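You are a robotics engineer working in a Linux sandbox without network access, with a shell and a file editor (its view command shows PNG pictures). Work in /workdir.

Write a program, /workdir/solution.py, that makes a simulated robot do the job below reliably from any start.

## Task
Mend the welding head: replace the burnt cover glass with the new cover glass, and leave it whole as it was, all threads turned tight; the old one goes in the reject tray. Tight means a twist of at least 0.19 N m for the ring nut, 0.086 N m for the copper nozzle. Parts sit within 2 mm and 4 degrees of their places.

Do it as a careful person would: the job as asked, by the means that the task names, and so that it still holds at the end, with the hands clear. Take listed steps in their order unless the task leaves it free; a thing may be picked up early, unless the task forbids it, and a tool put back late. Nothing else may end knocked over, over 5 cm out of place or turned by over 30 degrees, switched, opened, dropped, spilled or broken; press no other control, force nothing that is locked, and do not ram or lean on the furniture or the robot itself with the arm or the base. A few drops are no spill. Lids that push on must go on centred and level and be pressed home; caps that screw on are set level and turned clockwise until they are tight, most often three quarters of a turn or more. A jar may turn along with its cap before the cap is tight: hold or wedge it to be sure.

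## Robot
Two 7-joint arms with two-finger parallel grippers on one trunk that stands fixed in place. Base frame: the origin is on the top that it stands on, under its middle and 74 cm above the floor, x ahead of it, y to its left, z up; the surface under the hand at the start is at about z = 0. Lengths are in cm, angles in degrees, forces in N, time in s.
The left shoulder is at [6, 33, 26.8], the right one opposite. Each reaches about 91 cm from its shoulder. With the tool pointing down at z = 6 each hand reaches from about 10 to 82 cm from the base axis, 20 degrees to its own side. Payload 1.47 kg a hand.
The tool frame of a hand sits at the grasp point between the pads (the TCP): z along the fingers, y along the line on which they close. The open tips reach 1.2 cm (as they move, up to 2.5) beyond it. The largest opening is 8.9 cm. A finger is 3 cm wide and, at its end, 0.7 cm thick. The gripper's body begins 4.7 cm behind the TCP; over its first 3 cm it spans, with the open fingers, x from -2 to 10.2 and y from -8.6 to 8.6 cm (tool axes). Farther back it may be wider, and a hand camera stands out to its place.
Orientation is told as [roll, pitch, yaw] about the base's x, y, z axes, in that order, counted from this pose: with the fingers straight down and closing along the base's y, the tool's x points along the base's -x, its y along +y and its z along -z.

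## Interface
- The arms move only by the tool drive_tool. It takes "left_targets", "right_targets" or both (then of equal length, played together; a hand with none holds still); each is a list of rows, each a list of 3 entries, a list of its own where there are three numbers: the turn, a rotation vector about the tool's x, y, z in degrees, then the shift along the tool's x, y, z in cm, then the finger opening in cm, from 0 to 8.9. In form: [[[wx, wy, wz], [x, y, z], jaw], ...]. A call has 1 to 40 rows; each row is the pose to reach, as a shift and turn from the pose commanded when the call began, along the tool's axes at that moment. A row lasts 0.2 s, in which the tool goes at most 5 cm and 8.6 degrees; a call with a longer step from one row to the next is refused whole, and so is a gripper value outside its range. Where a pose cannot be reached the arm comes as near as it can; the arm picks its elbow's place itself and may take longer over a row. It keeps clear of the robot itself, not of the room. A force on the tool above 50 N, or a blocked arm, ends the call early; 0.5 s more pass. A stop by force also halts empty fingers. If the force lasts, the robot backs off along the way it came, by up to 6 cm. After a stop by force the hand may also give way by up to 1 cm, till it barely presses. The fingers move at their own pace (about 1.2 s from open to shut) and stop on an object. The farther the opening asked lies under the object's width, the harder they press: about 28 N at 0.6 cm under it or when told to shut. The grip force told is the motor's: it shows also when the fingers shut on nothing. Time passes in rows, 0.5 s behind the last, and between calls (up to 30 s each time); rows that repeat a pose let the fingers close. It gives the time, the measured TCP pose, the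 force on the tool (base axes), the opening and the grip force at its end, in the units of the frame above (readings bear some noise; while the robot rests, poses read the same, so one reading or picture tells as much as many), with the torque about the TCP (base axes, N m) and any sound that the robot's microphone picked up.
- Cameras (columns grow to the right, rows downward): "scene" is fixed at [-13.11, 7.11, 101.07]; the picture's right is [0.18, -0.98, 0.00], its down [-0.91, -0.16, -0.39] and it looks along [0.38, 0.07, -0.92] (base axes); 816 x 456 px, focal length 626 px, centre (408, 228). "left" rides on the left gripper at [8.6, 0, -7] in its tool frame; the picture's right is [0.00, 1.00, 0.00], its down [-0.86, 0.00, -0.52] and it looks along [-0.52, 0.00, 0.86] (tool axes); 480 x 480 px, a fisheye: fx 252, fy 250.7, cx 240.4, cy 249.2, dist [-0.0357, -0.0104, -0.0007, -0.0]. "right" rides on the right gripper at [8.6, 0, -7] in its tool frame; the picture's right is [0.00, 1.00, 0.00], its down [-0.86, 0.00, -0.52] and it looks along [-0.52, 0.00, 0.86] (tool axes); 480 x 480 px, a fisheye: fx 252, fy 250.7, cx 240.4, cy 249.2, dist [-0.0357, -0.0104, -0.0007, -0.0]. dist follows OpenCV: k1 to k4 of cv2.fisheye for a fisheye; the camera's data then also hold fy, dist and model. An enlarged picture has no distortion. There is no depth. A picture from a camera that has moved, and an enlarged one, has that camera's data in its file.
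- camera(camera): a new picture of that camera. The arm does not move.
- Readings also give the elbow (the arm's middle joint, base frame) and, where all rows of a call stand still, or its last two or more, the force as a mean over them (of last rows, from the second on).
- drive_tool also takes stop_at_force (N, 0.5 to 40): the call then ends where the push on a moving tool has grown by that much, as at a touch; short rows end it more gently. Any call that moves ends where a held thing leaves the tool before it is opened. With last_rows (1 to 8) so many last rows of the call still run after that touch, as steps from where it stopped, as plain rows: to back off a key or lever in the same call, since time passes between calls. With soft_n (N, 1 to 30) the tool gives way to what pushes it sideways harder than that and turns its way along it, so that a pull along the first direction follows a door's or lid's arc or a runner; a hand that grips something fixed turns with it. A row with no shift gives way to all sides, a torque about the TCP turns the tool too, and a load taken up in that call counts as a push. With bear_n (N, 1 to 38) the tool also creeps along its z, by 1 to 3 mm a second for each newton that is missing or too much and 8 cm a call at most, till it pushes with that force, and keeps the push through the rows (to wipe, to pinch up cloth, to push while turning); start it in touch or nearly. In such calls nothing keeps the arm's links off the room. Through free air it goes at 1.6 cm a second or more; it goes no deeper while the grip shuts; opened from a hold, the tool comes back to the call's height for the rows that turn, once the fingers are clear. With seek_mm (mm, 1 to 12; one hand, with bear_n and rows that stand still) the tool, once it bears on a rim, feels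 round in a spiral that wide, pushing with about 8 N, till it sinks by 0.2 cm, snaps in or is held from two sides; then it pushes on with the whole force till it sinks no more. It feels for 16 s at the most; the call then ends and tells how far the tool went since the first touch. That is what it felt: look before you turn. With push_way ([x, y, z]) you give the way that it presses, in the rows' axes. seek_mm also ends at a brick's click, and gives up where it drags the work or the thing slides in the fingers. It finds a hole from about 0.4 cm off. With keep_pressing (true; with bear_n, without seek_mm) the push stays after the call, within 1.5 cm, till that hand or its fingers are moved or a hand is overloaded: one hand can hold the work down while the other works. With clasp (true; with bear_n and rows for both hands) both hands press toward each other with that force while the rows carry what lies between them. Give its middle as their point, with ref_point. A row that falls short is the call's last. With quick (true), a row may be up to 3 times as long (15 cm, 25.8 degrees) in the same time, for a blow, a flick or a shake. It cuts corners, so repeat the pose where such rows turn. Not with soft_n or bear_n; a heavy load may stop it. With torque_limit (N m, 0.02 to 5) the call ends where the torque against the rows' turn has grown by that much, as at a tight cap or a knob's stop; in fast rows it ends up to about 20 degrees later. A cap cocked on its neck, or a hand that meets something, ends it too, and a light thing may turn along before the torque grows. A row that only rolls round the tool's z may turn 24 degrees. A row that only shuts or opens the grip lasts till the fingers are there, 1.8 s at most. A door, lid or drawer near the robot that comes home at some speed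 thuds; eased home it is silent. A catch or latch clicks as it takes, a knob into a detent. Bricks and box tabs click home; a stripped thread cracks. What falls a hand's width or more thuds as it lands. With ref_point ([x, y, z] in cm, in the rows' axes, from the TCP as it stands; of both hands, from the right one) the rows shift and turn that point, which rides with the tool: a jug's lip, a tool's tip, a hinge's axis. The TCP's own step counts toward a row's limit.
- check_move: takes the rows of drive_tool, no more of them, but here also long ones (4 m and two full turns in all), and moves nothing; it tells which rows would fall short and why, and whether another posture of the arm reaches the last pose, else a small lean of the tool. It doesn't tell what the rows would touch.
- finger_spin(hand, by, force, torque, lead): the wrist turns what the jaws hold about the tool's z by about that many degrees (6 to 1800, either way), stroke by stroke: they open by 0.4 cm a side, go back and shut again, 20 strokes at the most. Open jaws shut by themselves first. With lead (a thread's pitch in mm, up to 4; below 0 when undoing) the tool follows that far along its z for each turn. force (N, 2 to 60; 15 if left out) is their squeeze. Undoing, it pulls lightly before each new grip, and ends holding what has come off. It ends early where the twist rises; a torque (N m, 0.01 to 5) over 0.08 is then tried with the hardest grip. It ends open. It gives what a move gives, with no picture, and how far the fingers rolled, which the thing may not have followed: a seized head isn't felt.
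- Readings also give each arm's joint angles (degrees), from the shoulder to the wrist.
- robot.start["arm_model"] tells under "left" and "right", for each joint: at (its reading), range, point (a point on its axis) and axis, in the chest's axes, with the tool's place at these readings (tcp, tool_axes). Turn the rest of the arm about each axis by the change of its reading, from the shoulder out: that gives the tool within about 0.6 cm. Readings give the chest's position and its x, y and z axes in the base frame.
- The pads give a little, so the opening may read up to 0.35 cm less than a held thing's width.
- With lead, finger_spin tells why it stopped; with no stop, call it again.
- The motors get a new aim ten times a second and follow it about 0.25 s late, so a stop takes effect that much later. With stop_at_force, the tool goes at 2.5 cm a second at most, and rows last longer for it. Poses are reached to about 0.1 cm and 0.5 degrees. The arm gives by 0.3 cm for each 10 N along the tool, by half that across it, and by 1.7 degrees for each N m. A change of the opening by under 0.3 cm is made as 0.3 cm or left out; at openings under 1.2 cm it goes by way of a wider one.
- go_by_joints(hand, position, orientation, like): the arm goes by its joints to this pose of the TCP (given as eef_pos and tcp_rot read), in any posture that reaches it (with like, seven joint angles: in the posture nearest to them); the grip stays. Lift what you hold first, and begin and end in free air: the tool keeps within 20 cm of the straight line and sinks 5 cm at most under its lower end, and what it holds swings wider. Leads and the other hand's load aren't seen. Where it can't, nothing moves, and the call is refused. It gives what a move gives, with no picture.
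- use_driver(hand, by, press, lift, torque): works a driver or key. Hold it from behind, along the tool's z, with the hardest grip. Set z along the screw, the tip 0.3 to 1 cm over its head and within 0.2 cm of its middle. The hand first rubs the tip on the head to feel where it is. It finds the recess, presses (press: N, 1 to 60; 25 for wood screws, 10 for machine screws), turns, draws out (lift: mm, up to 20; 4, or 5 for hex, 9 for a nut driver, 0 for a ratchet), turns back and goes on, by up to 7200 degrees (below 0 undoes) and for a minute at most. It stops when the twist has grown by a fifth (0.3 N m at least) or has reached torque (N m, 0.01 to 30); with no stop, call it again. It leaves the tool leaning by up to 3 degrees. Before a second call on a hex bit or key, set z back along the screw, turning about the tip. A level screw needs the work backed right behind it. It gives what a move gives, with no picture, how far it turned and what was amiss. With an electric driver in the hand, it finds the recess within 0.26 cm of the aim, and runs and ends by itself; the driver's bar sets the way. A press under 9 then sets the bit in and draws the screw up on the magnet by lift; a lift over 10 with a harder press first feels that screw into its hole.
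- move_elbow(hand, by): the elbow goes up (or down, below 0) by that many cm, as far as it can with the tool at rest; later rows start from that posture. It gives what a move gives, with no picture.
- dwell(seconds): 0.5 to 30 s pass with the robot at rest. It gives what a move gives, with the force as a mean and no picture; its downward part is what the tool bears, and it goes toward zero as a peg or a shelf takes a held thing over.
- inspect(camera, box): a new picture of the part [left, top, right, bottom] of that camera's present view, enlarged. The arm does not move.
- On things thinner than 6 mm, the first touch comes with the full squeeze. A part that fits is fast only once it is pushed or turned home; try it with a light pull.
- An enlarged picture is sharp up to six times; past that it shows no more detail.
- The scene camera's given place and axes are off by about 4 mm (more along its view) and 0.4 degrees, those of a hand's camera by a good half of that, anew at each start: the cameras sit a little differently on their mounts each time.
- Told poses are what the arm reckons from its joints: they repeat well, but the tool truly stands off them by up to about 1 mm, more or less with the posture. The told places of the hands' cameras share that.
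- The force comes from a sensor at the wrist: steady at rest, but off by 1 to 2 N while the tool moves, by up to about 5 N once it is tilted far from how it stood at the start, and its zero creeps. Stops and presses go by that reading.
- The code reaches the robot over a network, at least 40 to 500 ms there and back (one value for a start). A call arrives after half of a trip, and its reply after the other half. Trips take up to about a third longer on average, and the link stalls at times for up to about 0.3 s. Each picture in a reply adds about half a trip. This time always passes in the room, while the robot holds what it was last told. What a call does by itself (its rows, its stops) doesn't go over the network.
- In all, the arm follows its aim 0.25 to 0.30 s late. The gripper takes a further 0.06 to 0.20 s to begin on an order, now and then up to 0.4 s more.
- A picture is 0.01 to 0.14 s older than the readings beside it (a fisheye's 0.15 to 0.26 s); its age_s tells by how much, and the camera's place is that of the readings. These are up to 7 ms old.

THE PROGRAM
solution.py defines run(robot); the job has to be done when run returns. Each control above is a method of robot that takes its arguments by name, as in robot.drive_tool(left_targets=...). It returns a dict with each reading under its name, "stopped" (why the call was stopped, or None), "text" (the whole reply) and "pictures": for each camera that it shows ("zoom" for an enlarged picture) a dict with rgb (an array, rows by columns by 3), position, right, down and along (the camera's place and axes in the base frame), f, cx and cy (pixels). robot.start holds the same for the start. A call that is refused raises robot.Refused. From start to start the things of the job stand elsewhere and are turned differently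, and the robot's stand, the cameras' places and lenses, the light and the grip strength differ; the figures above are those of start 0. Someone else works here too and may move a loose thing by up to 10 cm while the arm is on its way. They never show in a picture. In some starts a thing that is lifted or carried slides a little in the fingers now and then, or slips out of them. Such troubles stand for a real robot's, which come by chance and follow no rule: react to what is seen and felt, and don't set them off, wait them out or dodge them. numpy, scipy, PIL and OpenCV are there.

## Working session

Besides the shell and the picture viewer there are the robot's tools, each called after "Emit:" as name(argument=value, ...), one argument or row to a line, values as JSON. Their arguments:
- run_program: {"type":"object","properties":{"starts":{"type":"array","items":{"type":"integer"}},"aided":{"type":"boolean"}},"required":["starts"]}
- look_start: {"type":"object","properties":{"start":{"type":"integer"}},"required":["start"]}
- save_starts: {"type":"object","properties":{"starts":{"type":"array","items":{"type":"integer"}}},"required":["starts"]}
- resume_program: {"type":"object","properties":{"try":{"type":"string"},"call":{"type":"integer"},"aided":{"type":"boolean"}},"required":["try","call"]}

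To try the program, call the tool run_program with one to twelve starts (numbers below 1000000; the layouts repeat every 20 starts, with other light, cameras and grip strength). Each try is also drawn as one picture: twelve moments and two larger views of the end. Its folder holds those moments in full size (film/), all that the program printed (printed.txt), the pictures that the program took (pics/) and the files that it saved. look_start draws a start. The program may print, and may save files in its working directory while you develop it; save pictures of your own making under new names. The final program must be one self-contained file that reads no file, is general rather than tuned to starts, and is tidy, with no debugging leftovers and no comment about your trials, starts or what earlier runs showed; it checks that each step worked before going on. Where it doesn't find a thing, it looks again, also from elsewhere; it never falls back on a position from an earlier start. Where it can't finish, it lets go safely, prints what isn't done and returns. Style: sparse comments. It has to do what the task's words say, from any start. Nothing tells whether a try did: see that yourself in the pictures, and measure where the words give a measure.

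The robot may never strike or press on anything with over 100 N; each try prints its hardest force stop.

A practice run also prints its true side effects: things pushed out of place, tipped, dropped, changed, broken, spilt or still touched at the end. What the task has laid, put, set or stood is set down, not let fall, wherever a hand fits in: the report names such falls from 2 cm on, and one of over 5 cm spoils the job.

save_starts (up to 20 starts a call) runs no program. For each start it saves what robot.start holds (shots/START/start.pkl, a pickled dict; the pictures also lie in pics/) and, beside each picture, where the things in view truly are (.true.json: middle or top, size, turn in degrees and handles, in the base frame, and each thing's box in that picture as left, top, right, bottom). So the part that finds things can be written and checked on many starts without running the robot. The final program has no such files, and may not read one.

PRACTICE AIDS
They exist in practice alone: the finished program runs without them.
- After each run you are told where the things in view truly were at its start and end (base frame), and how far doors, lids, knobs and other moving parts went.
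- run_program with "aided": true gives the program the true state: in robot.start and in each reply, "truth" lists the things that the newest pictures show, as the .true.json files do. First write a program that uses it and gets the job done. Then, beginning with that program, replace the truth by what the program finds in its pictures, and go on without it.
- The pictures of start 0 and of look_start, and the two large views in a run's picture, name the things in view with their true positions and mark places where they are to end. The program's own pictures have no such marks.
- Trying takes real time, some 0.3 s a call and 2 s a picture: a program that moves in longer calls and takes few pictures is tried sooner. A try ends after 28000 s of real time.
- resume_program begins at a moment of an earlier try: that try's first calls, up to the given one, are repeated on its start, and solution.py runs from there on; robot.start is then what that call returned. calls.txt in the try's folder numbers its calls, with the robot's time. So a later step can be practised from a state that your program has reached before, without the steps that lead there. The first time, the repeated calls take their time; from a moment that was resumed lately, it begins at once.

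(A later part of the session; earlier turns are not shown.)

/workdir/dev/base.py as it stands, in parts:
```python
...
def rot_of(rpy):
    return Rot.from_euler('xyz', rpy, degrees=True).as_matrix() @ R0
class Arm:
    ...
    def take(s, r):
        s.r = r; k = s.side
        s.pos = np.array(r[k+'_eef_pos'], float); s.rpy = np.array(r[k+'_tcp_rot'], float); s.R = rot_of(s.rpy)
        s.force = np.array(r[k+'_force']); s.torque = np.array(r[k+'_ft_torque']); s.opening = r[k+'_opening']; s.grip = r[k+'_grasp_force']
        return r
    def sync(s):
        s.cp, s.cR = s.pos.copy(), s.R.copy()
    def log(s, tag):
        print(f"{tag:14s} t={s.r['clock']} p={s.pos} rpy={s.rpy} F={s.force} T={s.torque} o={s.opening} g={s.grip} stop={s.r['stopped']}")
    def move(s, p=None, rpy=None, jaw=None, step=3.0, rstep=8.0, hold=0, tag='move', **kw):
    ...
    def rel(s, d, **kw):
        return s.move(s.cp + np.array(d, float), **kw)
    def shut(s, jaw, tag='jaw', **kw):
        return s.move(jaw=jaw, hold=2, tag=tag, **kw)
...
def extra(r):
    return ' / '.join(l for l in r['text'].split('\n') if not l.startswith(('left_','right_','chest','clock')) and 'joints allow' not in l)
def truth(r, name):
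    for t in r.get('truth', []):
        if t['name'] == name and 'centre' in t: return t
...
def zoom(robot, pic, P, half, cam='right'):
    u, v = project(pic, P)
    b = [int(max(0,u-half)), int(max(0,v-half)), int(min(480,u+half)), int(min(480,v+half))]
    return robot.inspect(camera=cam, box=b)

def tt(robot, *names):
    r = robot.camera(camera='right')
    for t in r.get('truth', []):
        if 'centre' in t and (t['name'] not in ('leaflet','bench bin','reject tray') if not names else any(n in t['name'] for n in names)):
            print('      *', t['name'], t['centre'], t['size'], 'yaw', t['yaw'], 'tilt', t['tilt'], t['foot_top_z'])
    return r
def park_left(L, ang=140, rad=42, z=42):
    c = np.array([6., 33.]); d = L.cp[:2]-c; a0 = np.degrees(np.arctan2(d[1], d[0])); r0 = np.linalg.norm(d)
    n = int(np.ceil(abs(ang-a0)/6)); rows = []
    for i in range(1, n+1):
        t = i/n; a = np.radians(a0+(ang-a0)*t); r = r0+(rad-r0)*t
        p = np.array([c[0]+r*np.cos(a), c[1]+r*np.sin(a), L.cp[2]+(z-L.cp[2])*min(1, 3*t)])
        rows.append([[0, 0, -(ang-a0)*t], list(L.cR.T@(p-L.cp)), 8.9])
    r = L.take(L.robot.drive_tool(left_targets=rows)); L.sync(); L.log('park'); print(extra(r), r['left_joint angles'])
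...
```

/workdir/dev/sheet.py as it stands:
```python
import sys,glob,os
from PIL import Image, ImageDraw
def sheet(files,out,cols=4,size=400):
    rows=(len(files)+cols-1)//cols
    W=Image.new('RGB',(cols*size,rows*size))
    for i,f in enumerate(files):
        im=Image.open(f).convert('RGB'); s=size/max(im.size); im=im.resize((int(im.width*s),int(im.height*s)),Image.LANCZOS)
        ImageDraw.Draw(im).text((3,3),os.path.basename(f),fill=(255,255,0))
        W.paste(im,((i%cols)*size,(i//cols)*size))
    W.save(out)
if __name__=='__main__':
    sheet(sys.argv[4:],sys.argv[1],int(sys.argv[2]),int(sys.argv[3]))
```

```bash
cd /workdir; cat $(ls -d runs/* | tail -1)/printed.txt | cut -c1-170
```

```text
stroke         t=24.6 p=[21.95 20.   12.92] rpy=[ 0.   0.2 59.9] F=[-2.3 -1.7  0.2] T=[-0.02  0.   -0.04] o=5.11 g=27.3 stop=None

pull           t=25.4 p=[21.95 20.   12.92] rpy=[ 0.   0.3 59.9] F=[-2.4  0.5 -4.3] T=[ 0.    0.02 -0.03] o=5.11 g=27.0 stop=None
      * nose cone [22.0, 20.0, 11.4] [4.2, 4.2, 7.5] yaw -90.0 tilt 0 [7.7, 15.2]
      * ring nut [22.0, 20.0, 9.1] [5.2, 5.2, 4.5] yaw 70.0 tilt 0 [6.8, 11.3]
back           t=26.4 p=[21.95 20.   12.92] rpy=[ 0.   0.3 59.9] F=[-2.9 -1.7  0. ] T=[-0.04  0.03 -0.03] o=5.11 g=27.3 stop=None
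stroke         t=30.8 p=[21.99 20.06 12.92] rpy=[ 0.   0.  59.8] F=[-0.8  0.2  0.2] T=[-0.02  0.    0.  ] o=5.21 g=27.3 stop=None

pull           t=31.8 p=[22.   20.06 12.92] rpy=[ 0.   0.  59.7] F=[-2.2  1.1 -4.1] T=[ 0.01 -0.01  0.03] o=5.21 g=27.0 stop=None
      * nose cone [22.0, 20.0, 11.4] [4.2, 4.2, 7.5] yaw -90.0 tilt 0 [7.7, 15.2]
      * ring nut [22.0, 20.0, 9.1] [5.2, 5.2, 4.5] yaw 169.0 tilt 0 [6.9, 11.4]
back           t=32.7 p=[21.99 20.06 12.92] rpy=[ 0.  -0.1 59.7] F=[-1.7  2.3  0.2] T=[-0.01 -0.02  0.03] o=5.21 g=27.1 stop=None
stroke         t=37.1 p=[21.96 20.03 13.01] rpy=[ 0.  -0.1 60.2] F=[-2.2  1.2  1.9] T=[-0.02  0.03 -0.04] o=5.17 g=27.5 stop=None

pull           t=38.0 p=[21.96 20.03 13.01] rpy=[ 0.  -0.1 60.3] F=[-1.3  4.6 -3.7] T=[ 0.06 -0.03 -0.04] o=5.17 g=27.6 stop=None
      * nose cone [22.0, 20.0, 11.4] [4.2, 4.2, 7.5] yaw -90.0 tilt 0 [7.7, 15.2]
      * ring nut [22.0, 20.0, 9.2] [5.2, 5.2, 4.5] yaw -90.0 tilt 0 [6.9, 11.4]
back           t=39.0 p=[21.95 20.03 13.01] rpy=[ 0.  -0.1 60.3] F=[-1.8  2.6  0.1] T=[ 0.   -0.01 -0.04] o=5.17 g=27.6 stop=None
stroke         t=43.1 p=[21.98 20.07 13.01] rpy=[ 0.1 -0.4 60.2] F=[-1.   4.9  0. ] T=[-0.01 -0.09 -0.04] o=5.17 g=26.9 stop=None

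pull           t=44.0 p=[21.98 20.07 13.01] rpy=[ 0.1 -0.4 60.3] F=[-1.5  6.3 -3.3] T=[ 0.05 -0.12 -0.04] o=5.17 g=27.1 stop=None
      * nose cone [22.0, 20.0, 11.4] [4.2, 4.2, 7.5] yaw -90.0 tilt 0 [7.7, 15.2]
      * ring nut [22.0, 20.0, 9.2] [5.2, 5.2, 4.5] yaw 10.0 tilt 0 [6.9, 11.4]
back           t=44.9 p=[21.98 20.07 13.01] rpy=[ 0.1 -0.4 60.3] F=[-2.   4.2 -0.1] T=[ 0.   -0.09 -0.04] o=5.17 g=27.4 stop=None
stroke         t=49.9 p=[22.02 20.09 13.08] rpy=[ 0.2 -0.4 60. ] F=[-0.9  3.7  0.1] T=[ 0.17  0.09 -0.04] o=5.17 g=27.7 stop=None

pull           t=50.7 p=[22.02 20.09 13.08] rpy=[ 0.2 -0.4 60. ] F=[ 0.2  8.  -4.4] T=[ 0.18  0.06 -0.04] o=5.17 g=27.0 stop=None
      * nose cone [22.0, 20.0, 11.4] [4.2, 4.2, 7.5] yaw -90.0 tilt 0 [7.7, 15.2]
      * ring nut [22.0, 20.0, 9.2] [5.2, 5.2, 4.5] yaw 110.0 tilt 0 [7.0, 11.5]
back           t=51.7 p=[22.02 20.08 13.08] rpy=[ 0.2 -0.6 60.3] F=[-0.4  8.5  0.1] T=[ 0.19  0.02 -0.04] o=5.17 g=26.8 stop=None
stroke         t=56.4 p=[21.98 20.02 13.08] rpy=[ 0.1 -0.6 60.1] F=[ 0.8  7.  -0.1] T=[-0.03 -0.18 -0.04] o=5.07 g=25.9 stop=None

pull           t=57.3 p=[21.98 20.02 13.08] rpy=[ 0.2 -0.6 60.2] F=[ 0.2  8.9 -3.6] T=[ 0.04 -0.18 -0.02] o=5.07 g=26.7 stop=None
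      * nose cone [22.0, 20.0, 11.4] [4.2, 4.2, 7.5] yaw -90.0 tilt 0 [7.7, 15.2]
      * ring nut [22.0, 20.0, 9.3] [5.2, 5.2, 4.5] yaw -153.0 tilt 0 [7.0, 11.5]
back           t=58.2 p=[21.98 20.02 13.08] rpy=[ 0.2 -0.6 60.2] F=[-0.2  6.6  0. ] T=[ 0.   -0.15 -0.04] o=5.07 g=25.3 stop=None
stroke         t=63.4 p=[22.   20.04 13.07] rpy=[ 0.3 -0.7 59.6] F=[ 0.8  7.3 -0.1] T=[ 0.14  0.06 -0.05] o=5.07 g=26.1 stop=None

pull           t=64.2 p=[22.   20.04 13.07] rpy=[ 0.3 -0.8 59.7] F=[ 0.9 12.1 -6.4] T=[ 0.22  0.03 -0.04] o=5.07 g=26.2 stop=None
      * nose cone [22.0, 20.0, 11.4] [4.2, 4.2, 7.5] yaw -90.0 tilt 0 [7.7, 15.2]
      * ring nut [22.0, 20.0, 9.3] [5.2, 5.2, 4.5] yaw -64.0 tilt 0 [7.1, 11.6]
back           t=65.1 p=[21.99 20.04 13.07] rpy=[ 0.3 -0.8 59.7] F=[ 1.6 10.8  0. ] T=[0.17 0.05 0.  ] o=5.07 g=26.0 stop=None
stroke         t=70.1 p=[22.1  20.24 13.14] rpy=[ 0.4 -1.  60. ] F=[ 1.5 15.1  0.1] T=[ 0.27 -0.11 -0.06] o=5.07 g=27.1 stop=None

pull           t=70.9 p=[22.08 20.19 13.15] rpy=[ 0.4 -0.8 60. ] F=[ 1.7 15.8 -2.6] T=[ 0.26 -0.11 -0.05] o=5.07 g=27.1 stop=None
      * nose cone [22.0, 20.0, 11.4] [4.2, 4.2, 7.5] yaw -90.0 tilt 0 [7.7, 15.2]
      * ring nut [22.0, 20.0, 9.4] [5.2, 5.2, 4.5] yaw 26.0 tilt 0 [7.1, 11.6]
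```

```bash
cd /workdir; cat >> dev/base.py <<'EOF'
def path(A, pts, tag='path', **kw):
    rows = []
    for p, yaw, jaw in pts:
        w = Rot.from_matrix(A.cR.T @ rot_of([0,0,yaw])).as_rotvec(degrees=True)
        rows.append([list(w), list(A.cR.T@(np.array(p,float)-A.cp)), jaw])
    r = A.take(A.robot.drive_tool(**{A.side+'_targets': rows}, **kw)); A.jaw = pts[-1][2]
    if r['stopped'] or 'out of reach' in r['text']: A.sync()
    else: A.cp, A.cR = np.array(pts[-1][0], float), rot_of([0,0,pts[-1][1]])
    A.log(tag)
    if extra(r): print('   ', extra(r))
    return r
EOF
cat > dev/e6.py <<'EOF'
def run(robot):
    A = Arm(robot, 'right'); L = Arm(robot, 'left')
    H = np.array(truth(robot.start, 'copper nozzle')['centre'])
    park_left(L)
    if H[0] < 15:
        A.move([H[0], H[1], 22], [0,0,0], jaw=5.7, step=4.5)
        A.move([H[0], H[1], 12.9])
        for ang in (140, 170, 100, 60):
            if ang != 140: park_left(L, ang)
            for dz in (0, 6):
                for jaw in (3.6, 5.2, 5.6, 6.0):
                    rows = [[[0,0,-y],[0,0,-dz],jaw] for y in range(-60, 90, 10)]
                    ok = []
                    for row in rows:
                        c = robot.check_move(right_targets=[row])
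                        ok.append(c['text'])
                    if jaw == 6.0 and dz == 0 and ang == 140: print(c.keys()); print(ok[0]); print(ok[6]); print(ok[8])
                    print(ang, dz, jaw, ''.join('x' if 'short' in t and 'no row' not in t else '.' for t in ok))
        return
    A.move([H[0], H[1], 22], [0,0,-90], jaw=5.8, step=4.5)
    z = 12.9
    A.move([H[0], H[1], z])
    for k in range(12):
        P = lambda dz=0: [H[0], H[1], z+dz]
        path(A, [(P(),-90,4.5)]+[(P(0.0625*i/7), -90+150*i/7, 4.5) for i in range(1,8)] + [(P(0.3), 60, 4.5)], 'stroke')
        z += 0.0625
        tt(robot, 'nut', 'cone')
        if A.force[2] > -3: break
        path(A, [(P(),60,4.5),(P(),60,5.8)]+[(P(), 60-150*i/7, 5.8) for i in range(1,8)], 'back')
    A.rel([0,0,0.5]); tt(robot)
    A.rel([0,0,1.5]); tt(robot)
    A.rel([0,0,5]); tt(robot)
EOF
cat dev/base.py dev/e6.py > solution.py
```

```text
(no output)
```

Emit:
run_program(
  starts=[0,14],
  aided=true,
)

```text
start 0: the program ran to its end; ended at 15 s after 11 calls; force stops 1, the hardest at 50 N; side effects: head shield is still touched; picture: runs/008_start0/film.png
truly, at the start (base frame, cm): new cover glass middle [27.6, -2.0, 0.8], turned -42.0 degrees; nose cone middle [22.0, 20.0, 11.4], turned -90.0 degrees; spatter shield middle [22.0, 20.0, 13.9], turned -90.0 degrees; ring nut middle [22.0, 20.0, 9.0], turned -90.0 degrees; copper nozzle middle [22.0, 20.0, 15.8], turned -90.0 degrees; reject tray top [16.8, -1.2, 0.4], turned -73.0 degrees; leaflet middle [44.4, 20.9, 13.3], turned -82.0 degrees; bench bin middle [53.0, 62.0, 4.3], turned -90.0 degrees; reject tray middle [16.8, -1.2, 1.3], turned -73.0 degrees
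truly, at the end (base frame, cm): new cover glass middle [27.6, -2.0, 0.8], turned -42.0 degrees; nose cone middle [22.1, 20.0, 11.6], turned -90.0 degrees; spatter shield middle [22.1, 20.0, 14.1], turned -90.0 degrees; ring nut middle [22.0, 20.0, 9.1], turned 49.0 degrees; copper nozzle middle [22.1, 20.0, 15.9], turned -90.0 degrees; reject tray top [16.8, -1.2, 0.4], turned -73.0 degrees; leaflet middle [44.4, 20.9, 13.3], turned -82.0 degrees; reject tray middle [16.8, -1.2, 1.3], turned -73.0 degrees
[0.3 0.2 0.2] T=[-0.01  0.04  0.  ] o=5.79 g=0.0 stop=None
move           t=8.9 p=[21.94 19.99 12.87] rpy=[  0.1  -0.1 -89.9] F=[ 0.  -0.4 -0.2] T=[0.07 0.02 0.  ] o=5.79 g=0.0 stop=None
stroke         t=11.7 p=[21.92 19.95 13.03] rpy=[ 0.1  0.2 60.2] F=[-1.6 -2.6 -2.2] T=[ 0.01  0.25 -0.05] o=5.11 g=25.3 stop=None
      * nose cone [22.0, 20.0, 11.4] [4.2, 4.2, 7.5] yaw -90.0 tilt 0 [7.7, 15.2]
      * ring nut [22.0, 20.0, 9.1] [5.2, 5.2, 4.5] yaw 48.0 tilt 0 [6.8, 11.3]
move           t=12.7 p=[21.91 19.95 13.05] rpy=[-0.1  0.2 60.1] F=[ -1.    2.2 -12.5] T=[ 0.05  0.08 -0.03] o=5.11 g=25.7 stop=None
      * new cover glass [27.6, -2.0, 0.8] [3.0, 3.0, 1.6] yaw -42.0 tilt 0 [0.0, 1.6]
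      * nose cone [22.0, 20.0, 11.4] [4.2, 4.2, 7.5] yaw -90.0 tilt 0 [7.7, 15.2]
      * spatter shield [22.0, 20.0, 13.9] [5.0, 5.0, 0.9] yaw -90.0 tilt 0 [13.5, 14.4]
      * ring nut [22.0, 20.0, 9.1] [5.2, 5.2, 4.5] yaw 48.0 tilt 0 [6.8, 11.3]
      * copper nozzle [22.0, 20.0, 15.8] [2.2, 2.2, 3.0] yaw -90.0 tilt 0 [14.3, 17.3]
move           t=13.6 p=[21.87 19.79 14.29] rpy=[-0.2  0.4 60.1] F=[ -1.3  -0.9 -17.7] T=[-0.04  0.04  0.  ] o=4.96 g=21.8 stop=None
      * new cover glass [27.6, -2.0, 0.8] [3.0, 3.0, 1.6] yaw -42.0 tilt 0 [0.0, 1.6]
      * nose cone [22.0, 20.0, 11.6] [4.2, 4.2, 7.5] yaw -90.0 tilt 0 [7.8, 15.3]
      * spatter shield [22.0, 20.0, 14.1] [5.0, 5.0, 0.9] yaw -90.0 tilt 0 [13.6, 14.5]
      * ring nut [22.0, 20.0, 9.1] [5.2, 5.2, 4.5] yaw 49.0 tilt 0 [6.8, 11.3]
      * copper nozzle [22.0, 20.0, 15.9] [2.2, 2.2, 3.0] yaw -90.0 tilt 0 [14.4, 17.4]
move           t=14.7 p=[21.92 19.91 14.91] rpy=[ 0.   0.  60.1] F=[-0.7  0.9 -5.3] T=[-0.02  0.01 -0.01] o=4.96 g=15.8 stop=stopped in row 2 (right hand): the force on the tool passed its limit at 50 N (the readings are from after the stop); the commanded pose is now the measured one
    stops so far: 1, the hardest at 50 N / stopped in row 2 (right hand): the force on the tool passed its limit at 50 N (the readings are from after the stop); the commanded pose is now the measured one
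      * new cover glass [27.6, -2.0, 0.8] [3.0, 3.0, 1.6] yaw -42.0 tilt 0 [0.0, 1.6]
      * nose cone [22.1, 20.0, 11.6] [4.2, 4.2, 7.5] yaw -90.0 tilt 0 [7.8, 15.3]
      * spatter shield [22.1, 20.0, 14.1] [5.0, 5.0, 0.9] yaw -90.0 tilt 0 [13.6, 14.5]
      * ring nut [22.0, 20.0, 9.1] [5.2, 5.2, 4.5] yaw 49.0 tilt 0 [6.8, 11.3]
      * copper nozzle [22.1, 20.0, 15.9] [2.2, 2.2, 3.0] yaw -90.0 tilt 0 [14.4, 17.4]

start 14: the program ran to its end; ended at 117 s after 486 calls; force stops 0; side effects: none; picture: runs/008_start14/film.png
truly, at the start (base frame, cm): new cover glass middle [4.6, 10.3, 0.8], turned 76.0 degrees; nose cone middle [12.0, 20.0, 11.4], turned -90.0 degrees; spatter shield middle [12.0, 20.0, 13.9], turned -90.0 degrees; ring nut middle [12.0, 20.0, 9.0], turned -90.0 degrees; copper nozzle middle [12.0, 20.0, 15.8], turned -90.0 degrees; reject tray top [12.6, 0.5, 0.4], turned -90.0 degrees; leaflet middle [38.3, 17.9, 13.3], turned -94.0 degrees; bench bin middle [43.0, 78.0, 4.3], turned -93.0 degrees; bench bin middle [43.0, 62.0, 4.3], turned -90.0 degrees
truly, at the end (base frame, cm): new cover glass middle [4.6, 10.3, 0.8], turned 76.0 degrees; nose cone middle [12.0, 20.0, 11.4], turned -90.0 degrees; spatter shield middle [12.0, 20.0, 13.9], turned -90.0 degrees; ring nut middle [12.0, 20.0, 9.0], turned -90.0 degrees; copper nozzle middle [12.0, 20.0, 15.8], turned -90.0 degrees; reject tray top [12.6, 0.5, 0.4], turned -90.0 degrees; reject tray middle [12.6, 0.5, 1.3], turned -90.0 degrees; leaflet middle [38.3, 17.9, 13.3], turned -94.0 degrees
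0.1 stop=None
 [-121.9, -9.0, -15.8, 94.6, -2.4, 94.1, 110.6]
move           t=6.4 p=[11.97 20.05 21.99] rpy=[-0.1 -0.1  0. ] F=[-0.1  0.  -0.2] T=[ 0.   -0.02  0.01] o=5.68 g=0.1 stop=None
move           t=8.0 p=[12.03 20.02 12.88] rpy=[-0.1 -0.1  0. ] F=[ 0.   0.1 -0.2] T=[-0.01 -0.01  0.  ] o=5.68 g=0.0 stop=None
140 0 3.6 xxx.....xxxxxxx
140 0 5.2 xxx.....xxxxxxx
140 0 5.6 xxx.....xxxxxxx
dict_keys(['stopped', 'text', 'right hand would fall short', 'truth', 'pictures'])
right hand would fall short: row 1 (row 1: the arm would meet the other arm; short by 0.0 cm and 26.0 degrees; no clear posture reaches the last pose from here; it does with the tool turned by [8.0, 29.0, 0.0] degrees about the base axes)
every row is in reach
right hand would fall short: row 1 (row 1: the arm would meet the other arm; short by 0.0 cm and 10.0 degrees; no clear posture reaches the last pose from here; it does with the tool turned by [-5.0, 14.0, 0.0] degrees about the base axes)
140 0 6.0 xxx.....xxxxxxx
140 6 3.6 xxxx......xxxxx
140 6 5.2 xxxx......xxxxx
140 6 5.6 xxxx......xxxxx
140 6 6.0 xxxx......xxxxx
park           t=35.1 p=[-35.34  40.28  42.08] rpy=[-0.1 -0.2 98.3] F=[0.3 0.  0.1] T=[0.   0.05 0.  ] o=8.88 g=0.1 stop=None
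 [-132.3, -10.6, -32.8, 94.5, -5.5, 94.4, 113.3]
170 0 3.6 xxx.....xxxxxxx
170 0 5.2 xxx.....xxxxxxx
170 0 5.6 xxx.....xxxxxxx
170 0 6.0 xxx.....xxxxxxx
170 6 3.6 xxxx....xxxxxxx
170 6 5.2 xxxx....xxxxxxx
170 6 5.6 xxxx....xxxxxxx
170 6 6.0 xxxx....xxxxxxx
park           t=64.1 p=[-1.63 74.49 41.8 ] rpy=[ 0.1  0.2 28.5] F=[-0.2 -0.5  0.3] T=[ 0.07 -0.03  0.01] o=8.88 g=0.0 stop=None
 [-99.8, -8.5, -0.4, 94.8, -0.2, 93.6, 108.3]
100 0 3.6 xxx.....xxxxxxx
100 0 5.2 xxx.....xxxxxxx
100 0 5.6 xxx.....xxxxxxx
100 0 6.0 xxx.....xxxxxxx
100 6 3.6 xxxx......xxxxx
100 6 5.2 xxxx......xxxxx
100 6 5.6 xxxx......xxxxx
100 6 6.0 xxxx......xxxxx
park           t=91.3 p=[19.4  72.78 42.17] rpy=[ 0.4  0.1 -0.2] F=[-0.2 -0.7  0.6] T=[ 0.11 -0.05 -0.01] o=8.88 g=0.0 stop=stopped in row 7 (left hand): the arm was blocked (arm near the other arm); the commanded pose is now the measured one
stops so far: 1 / stopped in row 7 (left hand): the arm was blocked (arm near the other arm); the commanded pose is now the measured one [-89.7, -9.3, 16.2, 94.7, 2.4, 94.0, 106.2]
60 0 3.6 xxx.....xxxxxxx
60 0 5.2 xxx.....xxxxxxx
60 0 5.6 xxx.....xxxxxxx
60 0 6.0 xxx.....xxxxxxx
60 6 3.6 xxxx..xx...xxxx
60 6 5.2 xxxx..xx...xxxx
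60 6 5.6 xxxx..xx...xxxx
60 6 6.0 xxxx..xx...xxxx
```

```bash
cd /workdir; for d in $(ls -d runs/* | tail -2); do echo $d; cat $d/printed.txt | cut -c1-300; done
```

```text
runs/008_start0
park           t=4.4 p=[-26.19  59.98  42.05] rpy=[ -0.3   0.  108.1] F=[-0.2 -0.1 -0.4] T=[ 0.02 -0.03  0.01] o=8.87 g=0.0 stop=None
 [-101.3, -10.5, -33.8, 94.3, -5.6, 94.6, 153.1]
move           t=7.5 p=[21.97 20.08 22.02] rpy=[  0.2   0.  -90. ] F=[0.3 0.2 0.2] T=[-0.01  0.04  0.  ] o=5.79 g=0.0 stop=None
move           t=8.9 p=[21.94 19.99 12.87] rpy=[  0.1  -0.1 -89.9] F=[ 0.  -0.4 -0.2] T=[0.07 0.02 0.  ] o=5.79 g=0.0 stop=None
stroke         t=11.7 p=[21.92 19.95 13.03] rpy=[ 0.1  0.2 60.2] F=[-1.6 -2.6 -2.2] T=[ 0.01  0.25 -0.05] o=5.11 g=25.3 stop=None
      * nose cone [22.0, 20.0, 11.4] [4.2, 4.2, 7.5] yaw -90.0 tilt 0 [7.7, 15.2]
      * ring nut [22.0, 20.0, 9.1] [5.2, 5.2, 4.5] yaw 48.0 tilt 0 [6.8, 11.3]
move           t=12.7 p=[21.91 19.95 13.05] rpy=[-0.1  0.2 60.1] F=[ -1.    2.2 -12.5] T=[ 0.05  0.08 -0.03] o=5.11 g=25.7 stop=None
      * new cover glass [27.6, -2.0, 0.8] [3.0, 3.0, 1.6] yaw -42.0 tilt 0 [0.0, 1.6]
      * nose cone [22.0, 20.0, 11.4] [4.2, 4.2, 7.5] yaw -90.0 tilt 0 [7.7, 15.2]
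      * spatter shield [22.0, 20.0, 13.9] [5.0, 5.0, 0.9] yaw -90.0 tilt 0 [13.5, 14.4]
      * ring nut [22.0, 20.0, 9.1] [5.2, 5.2, 4.5] yaw 48.0 tilt 0 [6.8, 11.3]
      * copper nozzle [22.0, 20.0, 15.8] [2.2, 2.2, 3.0] yaw -90.0 tilt 0 [14.3, 17.3]
move           t=13.6 p=[21.87 19.79 14.29] rpy=[-0.2  0.4 60.1] F=[ -1.3  -0.9 -17.7] T=[-0.04  0.04  0.  ] o=4.96 g=21.8 stop=None
      * new cover glass [27.6, -2.0, 0.8] [3.0, 3.0, 1.6] yaw -42.0 tilt 0 [0.0, 1.6]
      * nose cone [22.0, 20.0, 11.6] [4.2, 4.2, 7.5] yaw -90.0 tilt 0 [7.8, 15.3]
      * spatter shield [22.0, 20.0, 14.1] [5.0, 5.0, 0.9] yaw -90.0 tilt 0 [13.6, 14.5]
      * ring nut [22.0, 20.0, 9.1] [5.2, 5.2, 4.5] yaw 49.0 tilt 0 [6.8, 11.3]
      * copper nozzle [22.0, 20.0, 15.9] [2.2, 2.2, 3.0] yaw -90.0 tilt 0 [14.4, 17.4]
move           t=14.7 p=[21.92 19.91 14.91] rpy=[ 0.   0.  60.1] F=[-0.7  0.9 -5.3] T=[-0.02  0.01 -0.01] o=4.96 g=15.8 stop=stopped in row 2 (right hand): the force on the tool passed its limit at 50 N (the readings are from after the stop); the commanded pose is now the measured one
    stops so far: 1, the hardest at 50 N / stopped in row 2 (right hand): the force on the tool passed its limit at 50 N (the readings are from after the stop); the commanded pose is now the measured one
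      * new cover glass [27.6, -2.0, 0.8] [3.0, 3.0, 1.6] yaw -42.0 tilt 0 [0.0, 1.6]
      * nose cone [22.1, 20.0, 11.6] [4.2, 4.2, 7.5] yaw -90.0 tilt 0 [7.8, 15.3]
      * spatter shield [22.1, 20.0, 14.1] [5.0, 5.0, 0.9] yaw -90.0 tilt 0 [13.6, 14.5]
      * ring nut [22.0, 20.0, 9.1] [5.2, 5.2, 4.5] yaw 49.0 tilt 0 [6.8, 11.3]
      * copper nozzle [22.1, 20.0, 15.9] [2.2, 2.2, 3.0] yaw -90.0 tilt 0 [14.4, 17.4]
runs/008_start14
park           t=3.9 p=[-26.11  60.05  42.  ] rpy=[-0.1 -0.1 68.4] F=[-0.2 -0.1  0.3] T=[ 0.01 -0.04  0.01] o=8.88 g=0.1 stop=None
 [-121.9, -9.0, -15.8, 94.6, -2.4, 94.1, 110.6]
move           t=6.4 p=[11.97 20.05 21.99] rpy=[-0.1 -0.1  0. ] F=[-0.1  0.  -0.2] T=[ 0.   -0.02  0.01] o=5.68 g=0.1 stop=None
move           t=8.0 p=[12.03 20.02 12.88] rpy=[-0.1 -0.1  0. ] F=[ 0.   0.1 -0.2] T=[-0.01 -0.01  0.  ] o=5.68 g=0.0 stop=None
140 0 3.6 xxx.....xxxxxxx
140 0 5.2 xxx.....xxxxxxx
140 0 5.6 xxx.....xxxxxxx
dict_keys(['stopped', 'text', 'right hand would fall short', 'truth', 'pictures'])
right hand would fall short: row 1 (row 1: the arm would meet the other arm; short by 0.0 cm and 26.0 degrees; no clear posture reaches the last pose from here; it does with the tool turned by [8.0, 29.0, 0.0] degrees about the base axes)
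every row is in reach
right hand would fall short: row 1 (row 1: the arm would meet the other arm; short by 0.0 cm and 10.0 degrees; no clear posture reaches the last pose from here; it does with the tool turned by [-5.0, 14.0, 0.0] degrees about the base axes)
140 0 6.0 xxx.....xxxxxxx
140 6 3.6 xxxx......xxxxx
140 6 5.2 xxxx......xxxxx
140 6 5.6 xxxx......xxxxx
140 6 6.0 xxxx......xxxxx
park           t=35.1 p=[-35.34  40.28  42.08] rpy=[-0.1 -0.2 98.3] F=[0.3 0.  0.1] T=[0.   0.05 0.  ] o=8.88 g=0.1 stop=None
 [-132.3, -10.6, -32.8, 94.5, -5.5, 94.4, 113.3]
170 0 3.6 xxx.....xxxxxxx
170 0 5.2 xxx.....xxxxxxx
170 0 5.6 xxx.....xxxxxxx
170 0 6.0 xxx.....xxxxxxx
170 6 3.6 xxxx....xxxxxxx
170 6 5.2 xxxx....xxxxxxx
170 6 5.6 xxxx....xxxxxxx
170 6 6.0 xxxx....xxxxxxx
park           t=64.1 p=[-1.63 74.49 41.8 ] rpy=[ 0.1  0.2 28.5] F=[-0.2 -0.5  0.3] T=[ 0.07 -0.03  0.01] o=8.88 g=0.0 stop=None
 [-99.8, -8.5, -0.4, 94.8, -0.2, 93.6, 108.3]
100 0 3.6 xxx.....xxxxxxx
100 0 5.2 xxx.....xxxxxxx
100 0 5.6 xxx.....xxxxxxx
100 0 6.0 xxx.....xxxxxxx
100 6 3.6 xxxx......xxxxx
100 6 5.2 xxxx......xxxxx
100 6 5.6 xxxx......xxxxx
100 6 6.0 xxxx......xxxxx
park           t=91.3 p=[19.4  72.78 42.17] rpy=[ 0.4  0.1 -0.2] F=[-0.2 -0.7  0.6] T=[ 0.11 -0.05 -0.01] o=8.88 g=0.0 stop=stopped in row 7 (left hand): the arm was blocked (arm near the other arm); the commanded pose is now the measured one
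stops so far: 1 / stopped in row 7 (left hand): the arm was blocked (arm near the other arm); the commanded pose is now the measured one [-89.7, -9.3, 16.2, 94.7, 2.4, 94.0, 106.2]
60 0 3.6 xxx.....xxxxxxx
60 0 5.2 xxx.....xxxxxxx
60 0 5.6 xxx.....xxxxxxx
60 0 6.0 xxx.....xxxxxxx
60 6 3.6 xxxx..xx...xxxx
60 6 5.2 xxxx..xx...xxxx
60 6 5.6 xxxx..xx...xxxx
60 6 6.0 xxxx..xx...xxxx
```

```bash
cd /workdir; cat > dev/e7.py <<'EOF'
def run(robot):
    A = Arm(robot, 'right'); L = Arm(robot, 'left')
    H = np.array(truth(robot.start, 'copper nozzle')['centre'])
    park_left(L)
    A.move([H[0], H[1], 22], [0,0,-97.5], jaw=5.8, step=4.5)
    z = 12.9
    A.move([H[0], H[1], z])
    for k in range(14):
        P = lambda dz=0: [H[0], H[1], z+dz]
        path(A, [(P(),-97.5,4.5)]+[(P(0.0656*i/7), -97.5+157.5*i/7, 4.5) for i in range(1,8)], 'stroke')
        z += 0.0656
        tt(robot, 'nut', 'cone')
        if k >= 4:
            z0 = A.pos[2]
            r = A.rel([0,0,0.8], step=0.1, stop_at_force=6, tag='pull')
            if not r['stopped']: break
            A.move(P(), [0,0,60], tag='relax')
        path(A, [(P(),60,4.5),(P(),60,5.8)]+[(P(), 60-157.5*i/7, 5.8) for i in range(1,8)], 'back')
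    tt(robot)
    for dz in (0.5, 1, 1, 3):
        r = A.rel([0,0,dz], step=0.3, stop_at_force=8); tt(robot)
        if r['stopped']: break
EOF
cat dev/base.py dev/e7.py > solution.py
```

```text
(no output)
```

Emit:
run_program(
  starts=[0],
  aided=true,
)

```text
start 0: the program ran to its end; ended at 61 s after 37 calls; force stops 0; side effects: head nut is still touched; head shield is still touched; picture: runs/009_start0/film.png
truly, at the start (base frame, cm): new cover glass middle [27.6, -2.0, 0.8], turned -42.0 degrees; nose cone middle [22.0, 20.0, 11.4], turned -90.0 degrees; spatter shield middle [22.0, 20.0, 13.9], turned -90.0 degrees; ring nut middle [22.0, 20.0, 9.0], turned -90.0 degrees; copper nozzle middle [22.0, 20.0, 15.8], turned -90.0 degrees; reject tray top [16.8, -1.2, 0.4], turned -73.0 degrees; leaflet middle [44.4, 20.9, 13.3], turned -82.0 degrees; bench bin middle [53.0, 62.0, 4.3], turned -90.0 degrees; reject tray middle [16.8, -1.2, 1.3], turned -73.0 degrees
truly, at the end (base frame, cm): new cover glass middle [27.6, -2.0, 0.8], turned -42.0 degrees; gas ring middle [22.0, 19.9, 8.7], turned -87.0 degrees; seal ring middle [22.0, 19.9, 9.7], turned -87.0 degrees; nose cone middle [22.1, 20.0, 15.9], turned -89.0 degrees; spatter shield middle [22.1, 20.0, 18.4], turned -89.0 degrees; ring nut middle [22.2, 20.0, 15.7], turned -65.0 degrees; copper nozzle middle [22.1, 20.1, 20.3], turned -89.0 degrees; burnt cover glass middle [22.0, 20.0, 7.7], turned -88.0 degrees; reject tray top [16.8, -1.2, 0.4], turned -73.0 degrees; leaflet middle [44.4, 20.9, 13.3], turned -82.0 degrees; reject tray middle [16.8, -1.2, 1.3], turned -73.0 degrees
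 3.0] yaw -89.0 tilt 1 [14.3, 17.3]
move           t=54.6 p=[22.12 20.01 14.64] rpy=[-0.1 -0.2 60. ] F=[-0.6 -0.2 -1. ] T=[-0.02  0.01 -0.01] o=5.11 g=27.3 stop=None
      * new cover glass [27.6, -2.0, 0.8] [3.0, 3.0, 1.6] yaw -42.0 tilt 0 [0.0, 1.6]
      * nose cone [22.1, 20.0, 11.4] [4.2, 4.2, 7.5] yaw -89.0 tilt 1 [7.7, 15.2]
      * spatter shield [22.1, 20.0, 13.9] [5.0, 5.0, 0.9] yaw -89.0 tilt 1 [13.5, 14.4]
      * ring nut [22.2, 20.0, 10.7] [5.2, 5.2, 4.5] yaw -65.0 tilt 1 [8.4, 13.0]
      * copper nozzle [22.2, 20.0, 15.8] [2.2, 2.2, 3.0] yaw -89.0 tilt 1 [14.3, 17.3]
move           t=56.2 p=[22.09 20.04 15.58] rpy=[ 0.  -0.2 60. ] F=[-0.8  0.4 -2.9] T=[ 0.05  0.   -0.01] o=5.11 g=27.3 stop=None
      * new cover glass [27.6, -2.0, 0.8] [3.0, 3.0, 1.6] yaw -42.0 tilt 0 [0.0, 1.6]
      * nose cone [22.1, 20.0, 11.9] [4.2, 4.2, 7.5] yaw -89.0 tilt 1 [8.1, 15.7]
      * spatter shield [22.1, 20.1, 14.4] [5.0, 5.0, 0.9] yaw -89.0 tilt 1 [13.8, 14.9]
      * ring nut [22.2, 20.1, 11.7] [5.2, 5.2, 4.5] yaw -65.0 tilt 1 [9.3, 14.0]
      * copper nozzle [22.1, 20.1, 16.2] [2.2, 2.2, 3.0] yaw -89.0 tilt 1 [14.7, 17.7]
move           t=57.7 p=[22.1  20.   16.65] rpy=[-0.1 -0.2 60. ] F=[-0.2  0.5 -2.7] T=[0.01 0.   0.  ] o=5.11 g=27.0 stop=None
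      * new cover glass [27.6, -2.0, 0.8] [3.0, 3.0, 1.6] yaw -42.0 tilt 0 [0.0, 1.6]
      * nose cone [22.1, 20.0, 12.9] [4.2, 4.2, 7.5] yaw -89.0 tilt 1 [9.1, 16.7]
      * spatter shield [22.1, 20.0, 15.4] [5.0, 5.0, 0.9] yaw -89.0 tilt 1 [14.9, 15.9]
      * ring nut [22.2, 20.0, 12.7] [5.2, 5.2, 4.5] yaw -65.0 tilt 1 [10.4, 15.0]
      * copper nozzle [22.1, 20.1, 17.2] [2.2, 2.2, 3.0] yaw -89.0 tilt 1 [15.7, 18.8]
move           t=60.4 p=[22.09 20.01 19.68] rpy=[-0.1 -0.2 60. ] F=[-0.1  0.1 -2.6] T=[-0.02  0.    0.  ] o=5.11 g=27.7 stop=None
      * new cover glass [27.6, -2.0, 0.8] [3.0, 3.0, 1.6] yaw -42.0 tilt 0 [0.0, 1.6]
      * gas ring [22.0, 19.9, 8.7] [3.0, 3.0, 1.6] yaw -87.0 tilt 0 [7.9, 9.5]
      * seal ring [22.0, 19.9, 9.7] [3.0, 3.0, 1.5] yaw -87.0 tilt 0 [8.9, 10.4]
      * nose cone [22.1, 20.0, 15.9] [4.2, 4.2, 7.5] yaw -89.0 tilt 1 [12.1, 19.7]
      * spatter shield [22.1, 20.0, 18.4] [5.0, 5.0, 0.9] yaw -89.0 tilt 1 [17.9, 18.9]
      * ring nut [22.2, 20.0, 15.7] [5.2, 5.2, 4.5] yaw -65.0 tilt 1 [13.4, 18.1]
      * copper nozzle [22.1, 20.1, 20.3] [2.2, 2.2, 3.0] yaw -89.0 tilt 1 [18.7, 21.8]
      * burnt cover glass [22.0, 20.0, 7.7] [3.0, 3.0, 1.6] yaw -88.0 tilt 0 [6.9, 8.5]
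```

```bash
cd /workdir; cat $(ls -d runs/* | tail -1)/printed.txt | grep -v "^    stopped" | cut -c1-150 | head -42
```

```text
park           t=5.2 p=[-26.12  60.01  42.05] rpy=[0.000e+00 1.000e-01 1.081e+02] F=[-0.1  0.2 -0.2] T=[-0.02 -0.02  0.  ] o=8.87 g=0.0 stop=None
 [-101.6, -10.6, -33.2, 94.4, -5.8, 94.5, 153.3]
move           t=8.5 p=[21.98 19.97 21.99] rpy=[  0.1   0.  -97.7] F=[0.3 0.  0.1] T=[-0.01  0.04  0.  ] o=5.79 g=0.0 stop=None
move           t=9.9 p=[22.01 20.04 12.94] rpy=[ -0.1   0.1 -97.6] F=[-0.2 -0.1  0.1] T=[ 0.02 -0.02  0.  ] o=5.79 g=0.0 stop=None
stroke         t=12.8 p=[21.92 19.96 12.98] rpy=[ 0.   0.  60.1] F=[-2.2 -1.1  0.4] T=[-0.11 -0.06 -0.03] o=5.17 g=26.8 stop=None
      * nose cone [22.0, 20.0, 11.4] [4.2, 4.2, 7.5] yaw -90.0 tilt 0 [7.7, 15.2]
      * ring nut [22.0, 20.0, 9.1] [5.2, 5.2, 4.5] yaw 68.0 tilt 0 [6.8, 11.3]
back           t=15.6 p=[21.97 19.97 12.97] rpy=[ -0.1   0.  -98. ] F=[-0.1  0.   0.1] T=[ 0.    0.   -0.01] o=5.79 g=0.1 stop=None
stroke         t=18.2 p=[21.92 19.98 13.03] rpy=[-0.1  0.2 60. ] F=[-2.3 -1.3  0.4] T=[-0.06  0.   -0.04] o=5.17 g=27.1 stop=None
      * nose cone [22.0, 20.0, 11.4] [4.2, 4.2, 7.5] yaw -90.0 tilt 0 [7.7, 15.2]
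      * ring nut [22.0, 20.0, 9.1] [5.2, 5.2, 4.5] yaw -135.0 tilt 0 [6.9, 11.4]
back           t=21.1 p=[22.03 20.   13.03] rpy=[  0.    0.  -97.8] F=[ 0.1 -0.1 -0.3] T=[0.   0.03 0.01] o=5.79 g=0.0 stop=None
stroke         t=23.8 p=[21.92 19.97 13.11] rpy=[ 0.   0.3 60.1] F=[-2.4 -1.3  0.8] T=[-0.03  0.03 -0.05] o=5.11 g=27.4 stop=None
      * nose cone [22.0, 20.0, 11.4] [4.2, 4.2, 7.5] yaw -90.0 tilt 0 [7.7, 15.2]
      * ring nut [22.0, 20.0, 9.2] [5.2, 5.2, 4.5] yaw 23.0 tilt 0 [6.9, 11.5]
back           t=26.5 p=[21.97 20.01 13.11] rpy=[  0.    0.  -97.7] F=[-0.2 -0.2 -0.2] T=[ 0.01 -0.01  0.  ] o=5.79 g=0.1 stop=None
stroke         t=29.3 p=[21.9  19.97 13.26] rpy=[-0.1  0.3 60. ] F=[-2.4 -3.7  3.9] T=[-0.06  0.07 -0.05] o=5.11 g=27.1 stop=None
      * nose cone [22.0, 20.0, 11.4] [4.2, 4.2, 7.5] yaw -90.0 tilt 0 [7.7, 15.2]
      * ring nut [22.0, 20.0, 9.3] [5.2, 5.2, 4.5] yaw -179.0 tilt 0 [7.0, 11.5]
back           t=32.1 p=[21.96 20.04 13.19] rpy=[ -0.1   0.1 -97.7] F=[-0.1 -0.2  0.2] T=[ 0.02 -0.01 -0.01] o=5.79 g=0.0 stop=None
stroke         t=34.7 p=[21.93 19.98 13.27] rpy=[ 0.   0.3 60. ] F=[-2.  -0.7  0.4] T=[-0.02  0.02  0.  ] o=5.11 g=27.2 stop=None
      * nose cone [22.0, 20.0, 11.4] [4.2, 4.2, 7.5] yaw -90.0 tilt 0 [7.7, 15.2]
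      * ring nut [22.0, 20.0, 9.3] [5.2, 5.2, 4.5] yaw -21.0 tilt 0 [7.1, 11.6]
pull           t=36.4 p=[21.93 19.97 13.27] rpy=[ 0.   0.1 60. ] F=[-1.3 -0.1  0.1] T=[-0.07  0.03  0.05] o=5.11 g=26.7 stop=stopped in row 5 (right h
relax          t=37.2 p=[21.93 19.98 13.27] rpy=[ 0.   0.2 60. ] F=[-2.4 -0.9  0.2] T=[-0.05  0.03  0.01] o=5.11 g=27.2 stop=None
back           t=40.1 p=[22.02 20.02 13.23] rpy=[ -0.1   0.  -97.8] F=[-0.1 -0.2 -0.2] T=[0.01 0.   0.  ] o=5.79 g=0.1 stop=None
stroke         t=42.9 p=[21.95 20.01 13.33] rpy=[ 0.1  0.  60.1] F=[-2.6 -1.   0.9] T=[ 0.01  0.2  -0.05] o=5.11 g=27.3 stop=None
      * nose cone [22.0, 20.0, 11.4] [4.2, 4.2, 7.5] yaw -90.0 tilt 0 [7.7, 15.2]
      * ring nut [22.0, 20.0, 9.4] [5.2, 5.2, 4.5] yaw 137.0 tilt 0 [7.1, 11.6]
pull           t=44.6 p=[21.95 20.01 13.33] rpy=[ 0.1  0.  60.1] F=[-3.  -0.8  0.1] T=[-0.01  0.02 -0.04] o=5.11 g=27.4 stop=stopped in row 5 (right h
relax          t=45.5 p=[21.95 20.01 13.33] rpy=[ 0.1  0.1 60.2] F=[-4.3 -1.4  0.6] T=[-0.04  0.01 -0.04] o=5.11 g=27.4 stop=None
back           t=48.3 p=[22.13 20.06 13.35] rpy=[  0.3   0.  -97.8] F=[-0.2  0.  -0.2] T=[ 0.   -0.02  0.01] o=5.76 g=0.0 stop=None
stroke         t=50.9 p=[21.98 20.02 13.42] rpy=[ 0.   0.  60.2] F=[-2.7 -1.8  3.3] T=[-0.04  0.09 -0.02] o=5.11 g=27.1 stop=None
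      * nose cone [22.0, 20.0, 11.4] [4.2, 4.2, 7.5] yaw -90.0 tilt 0 [7.7, 15.2]
      * ring nut [22.1, 20.0, 9.5] [5.2, 5.2, 4.5] yaw -65.0 tilt 1 [7.2, 11.8]
pull           t=53.5 p=[22.13 20.01 14.11] rpy=[ 0.  -0.2 60. ] F=[-1.1  0.  -1.3] T=[-0.03  0.   -0.01] o=5.11 g=27.3 stop=None
      * new cover glass [27.6, -2.0, 0.8] [3.0, 3.0, 1.6] yaw -42.0 tilt 0 [0.0, 1.6]
      * nose cone [22.1, 20.0, 11.4] [4.2, 4.2, 7.5] yaw -89.0 tilt 1 [7.7, 15.2]
      * spatter shield [22.1, 20.0, 13.9] [5.0, 5.0, 0.9] yaw -89.0 tilt 1 [13.5, 14.4]
      * ring nut [22.2, 20.0, 10.2] [5.2, 5.2, 4.5] yaw -65.0 tilt 1 [7.9, 12.5]
      * copper nozzle [22.2, 20.0, 15.8] [2.2, 2.2, 3.0] yaw -89.0 tilt 1 [14.3, 17.3]
move           t=54.6 p=[22.12 20.01 14.64] rpy=[-0.1 -0.2 60. ] F=[-0.6 -0.2 -1. ] T=[-0.02  0.01 -0.01] o=5.11 g=27.3 stop=None
```

```bash
cd /workdir; tail -3 runs/009_start0/calls.txt; cat > dev/e8.py <<'EOF'
def look(robot, P, half, *names):
    pic = tt(robot, *names)['pictures']['right']
    zoom(robot, pic, P, half)
def run(robot):
    A = Arm(robot, 'right'); A.jaw = 4.5
    H = np.array([22., 20.]); G = np.array([27.6,-2.0]); T = np.array([16.8,-1.2]); N = np.array([30,-15.])
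    A.move([*H, 22], [0,0,0], rstep=20)
    look(robot, [*H, 21], 130, 'nut', 'cone')
    A.move([*N, 22], step=4)
    A.move([*N, 8.3], step=4)
    A.move([*N, 5.5], step=0.3, stop_at_force=5)
    tt(robot, 'nut', 'cone')
    A.shut(6.2)
    A.move([*N, 16], step=3)
    look(robot, [*N, 5], 90, 'nut', 'cone')
    A.move([*N, 22], step=3)
    A.move([H[0]-2, H[1], 18], step=4, jaw=4.2)
    A.move([H[0]-4, H[1], 12], step=4)
    look(robot, [*H, 9], 50, 'gas', 'seal', 'burnt')
    A.move([*H, 14.5], step=4)
    A.move([*H, 11.1], step=1)
    look(robot, [*H, 9], 70, 'gas', 'seal', 'burnt')
    A.shut(2.3)
    A.rel([0,0,2], step=0.5, stop_at_force=6)
    look(robot, [*H, 11], 70, 'gas', 'seal', 'burnt')
    A.move([*G, 13.1], step=4)
    A.move([*G, 5.6], step=3)
    look(robot, [*G, 2], 70, 'gas', 'seal', 'new')
    A.move([*G, 3.6], step=0.2, stop_at_force=4)
    A.shut(4.2)
    A.move([*G, 13.1], step=4)
    tt(robot, 'gas', 'seal', 'new')
    A.move([*H, 13.1], step=4)
    look(robot, [*H, 8], 50, 'burnt')
    A.move([*H, 10.3], step=1)
    A.shut(2.3)
    A.rel([0,0,2.5], step=0.5, stop_at_force=6)
    look(robot, [*H, 10], 70, 'burnt')
    A.move([*T, 12.8], step=4)
    A.move([*T, 4.5], step=4)
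    A.move([*T, 3], step=0.3, stop_at_force=4)
    A.shut(4.2)
    A.move([*T, 13.1], step=4)
    A.move([*H, 13.1], step=4)
    look(robot, [*H, 7.5], 50, 'burnt')
EOF
cat dev/base.py dev/e8.py > solution.py
```

```text
35 57.8 s camera
36 60.4 s drive_tool
37 60.5 s camera
```

Emit:
resume_program(
  try="009_start0",
  call=37,
  aided=true,
)

```text
start 0: the program crashed; ended at 61 s after 1 calls; force stops 0; side effects: head nut is still touched; head shield is still touched; picture: runs/010_start0/film.png
truly, at the start (base frame, cm): new cover glass middle [27.6, -2.0, 0.8], turned -42.0 degrees; nose cone middle [22.0, 20.0, 11.4], turned -90.0 degrees; spatter shield middle [22.0, 20.0, 13.9], turned -90.0 degrees; ring nut middle [22.0, 20.0, 9.0], turned -90.0 degrees; copper nozzle middle [22.0, 20.0, 15.8], turned -90.0 degrees; reject tray top [16.8, -1.2, 0.4], turned -73.0 degrees; leaflet middle [44.4, 20.9, 13.3], turned -82.0 degrees; bench bin middle [53.0, 62.0, 4.3], turned -90.0 degrees; reject tray middle [16.8, -1.2, 1.3], turned -73.0 degrees
truly, at the end (base frame, cm): new cover glass middle [27.6, -2.0, 0.8], turned -42.0 degrees; gas ring middle [22.0, 19.9, 8.7], turned -87.0 degrees; seal ring middle [22.0, 19.9, 9.7], turned -87.0 degrees; nose cone middle [22.1, 20.0, 15.9], turned -89.0 degrees; spatter shield middle [22.1, 20.0, 18.4], turned -89.0 degrees; ring nut middle [22.1, 20.0, 15.7], turned -65.0 degrees; copper nozzle middle [22.1, 20.1, 20.3], turned -89.0 degrees; burnt cover glass middle [22.0, 20.0, 7.7], turned -88.0 degrees; reject tray top [16.8, -1.2, 0.4], turned -73.0 degrees; leaflet middle [44.4, 20.9, 13.3], turned -82.0 degrees; reject tray middle [16.8, -1.2, 1.3], turned -73.0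 degrees
Traceback (most recent call last):
  File "solution.py", line 102, in run
    A.move([*H, 22], [0,0,0], rstep=20)
    ~~~~~~^^^^^^^^^^^^^^^^^^^^^^^^^^^^^
  File "solution.py", line 28, in move
    r = s.take(s.robot.drive_tool(**{s.side+'_targets': rows}, **kw))
               ~~~~~~~~~~~~~~~~~~^^^^^^^^^^^^^^^^^^^^^^^^^^^^^^^^^^^
Refused: row 1 steps farther than a row can; nothing moved
```

```bash
cd /workdir; d=$(ls -d runs/* | tail -1); cat $d/printed.txt | grep -v "^    stopped" | cut -c1-150 | head -45; python3 dev/sheet.py pics/a.png 4 400 $(ls $d/pics/*zoom.png)
```

```text
Traceback (most recent call last):
  File "solution.py", line 102, in run
    A.move([*H, 22], [0,0,0], rstep=20)
    ~~~~~~^^^^^^^^^^^^^^^^^^^^^^^^^^^^^
  File "solution.py", line 28, in move
    r = s.take(s.robot.drive_tool(**{s.side+'_targets': rows}, **kw))
               ~~~~~~~~~~~~~~~~~~^^^^^^^^^^^^^^^^^^^^^^^^^^^^^^^^^^^
Refused: row 1 steps farther than a row can; nothing movedls: cannot access 'runs/010_start0/pics/*zoom.png': No such file or directory
Traceback (most recent call last):
AttributeError: '_idat' object has no attribute 'fileno'

During handling of the above exception, another exception occurred:

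Traceback (most recent call last):
  File "/workdir/dev/sheet.py", line 12, in <module>
    sheet(sys.argv[4:],sys.argv[1],int(sys.argv[2]),int(sys.argv[3]))
    ~~~~~^^^^^^^^^^^^^^^^^^^^^^^^^^^^^^^^^^^^^^^^^^^^^^^^^^^^^^^^^^^^
  File "/workdir/dev/sheet.py", line 10, in sheet
    W.save(out)
    ~~~~~~^^^^^
ValueError: cannot write empty image
```

View /workdir/pics/a.png

```bash
cd /workdir; sed -i 's/\[0,0,0\], rstep=20)/[0,0,0])/' dev/e8.py; cat dev/base.py dev/e8.py > solution.py
```

```text
(no output)
```

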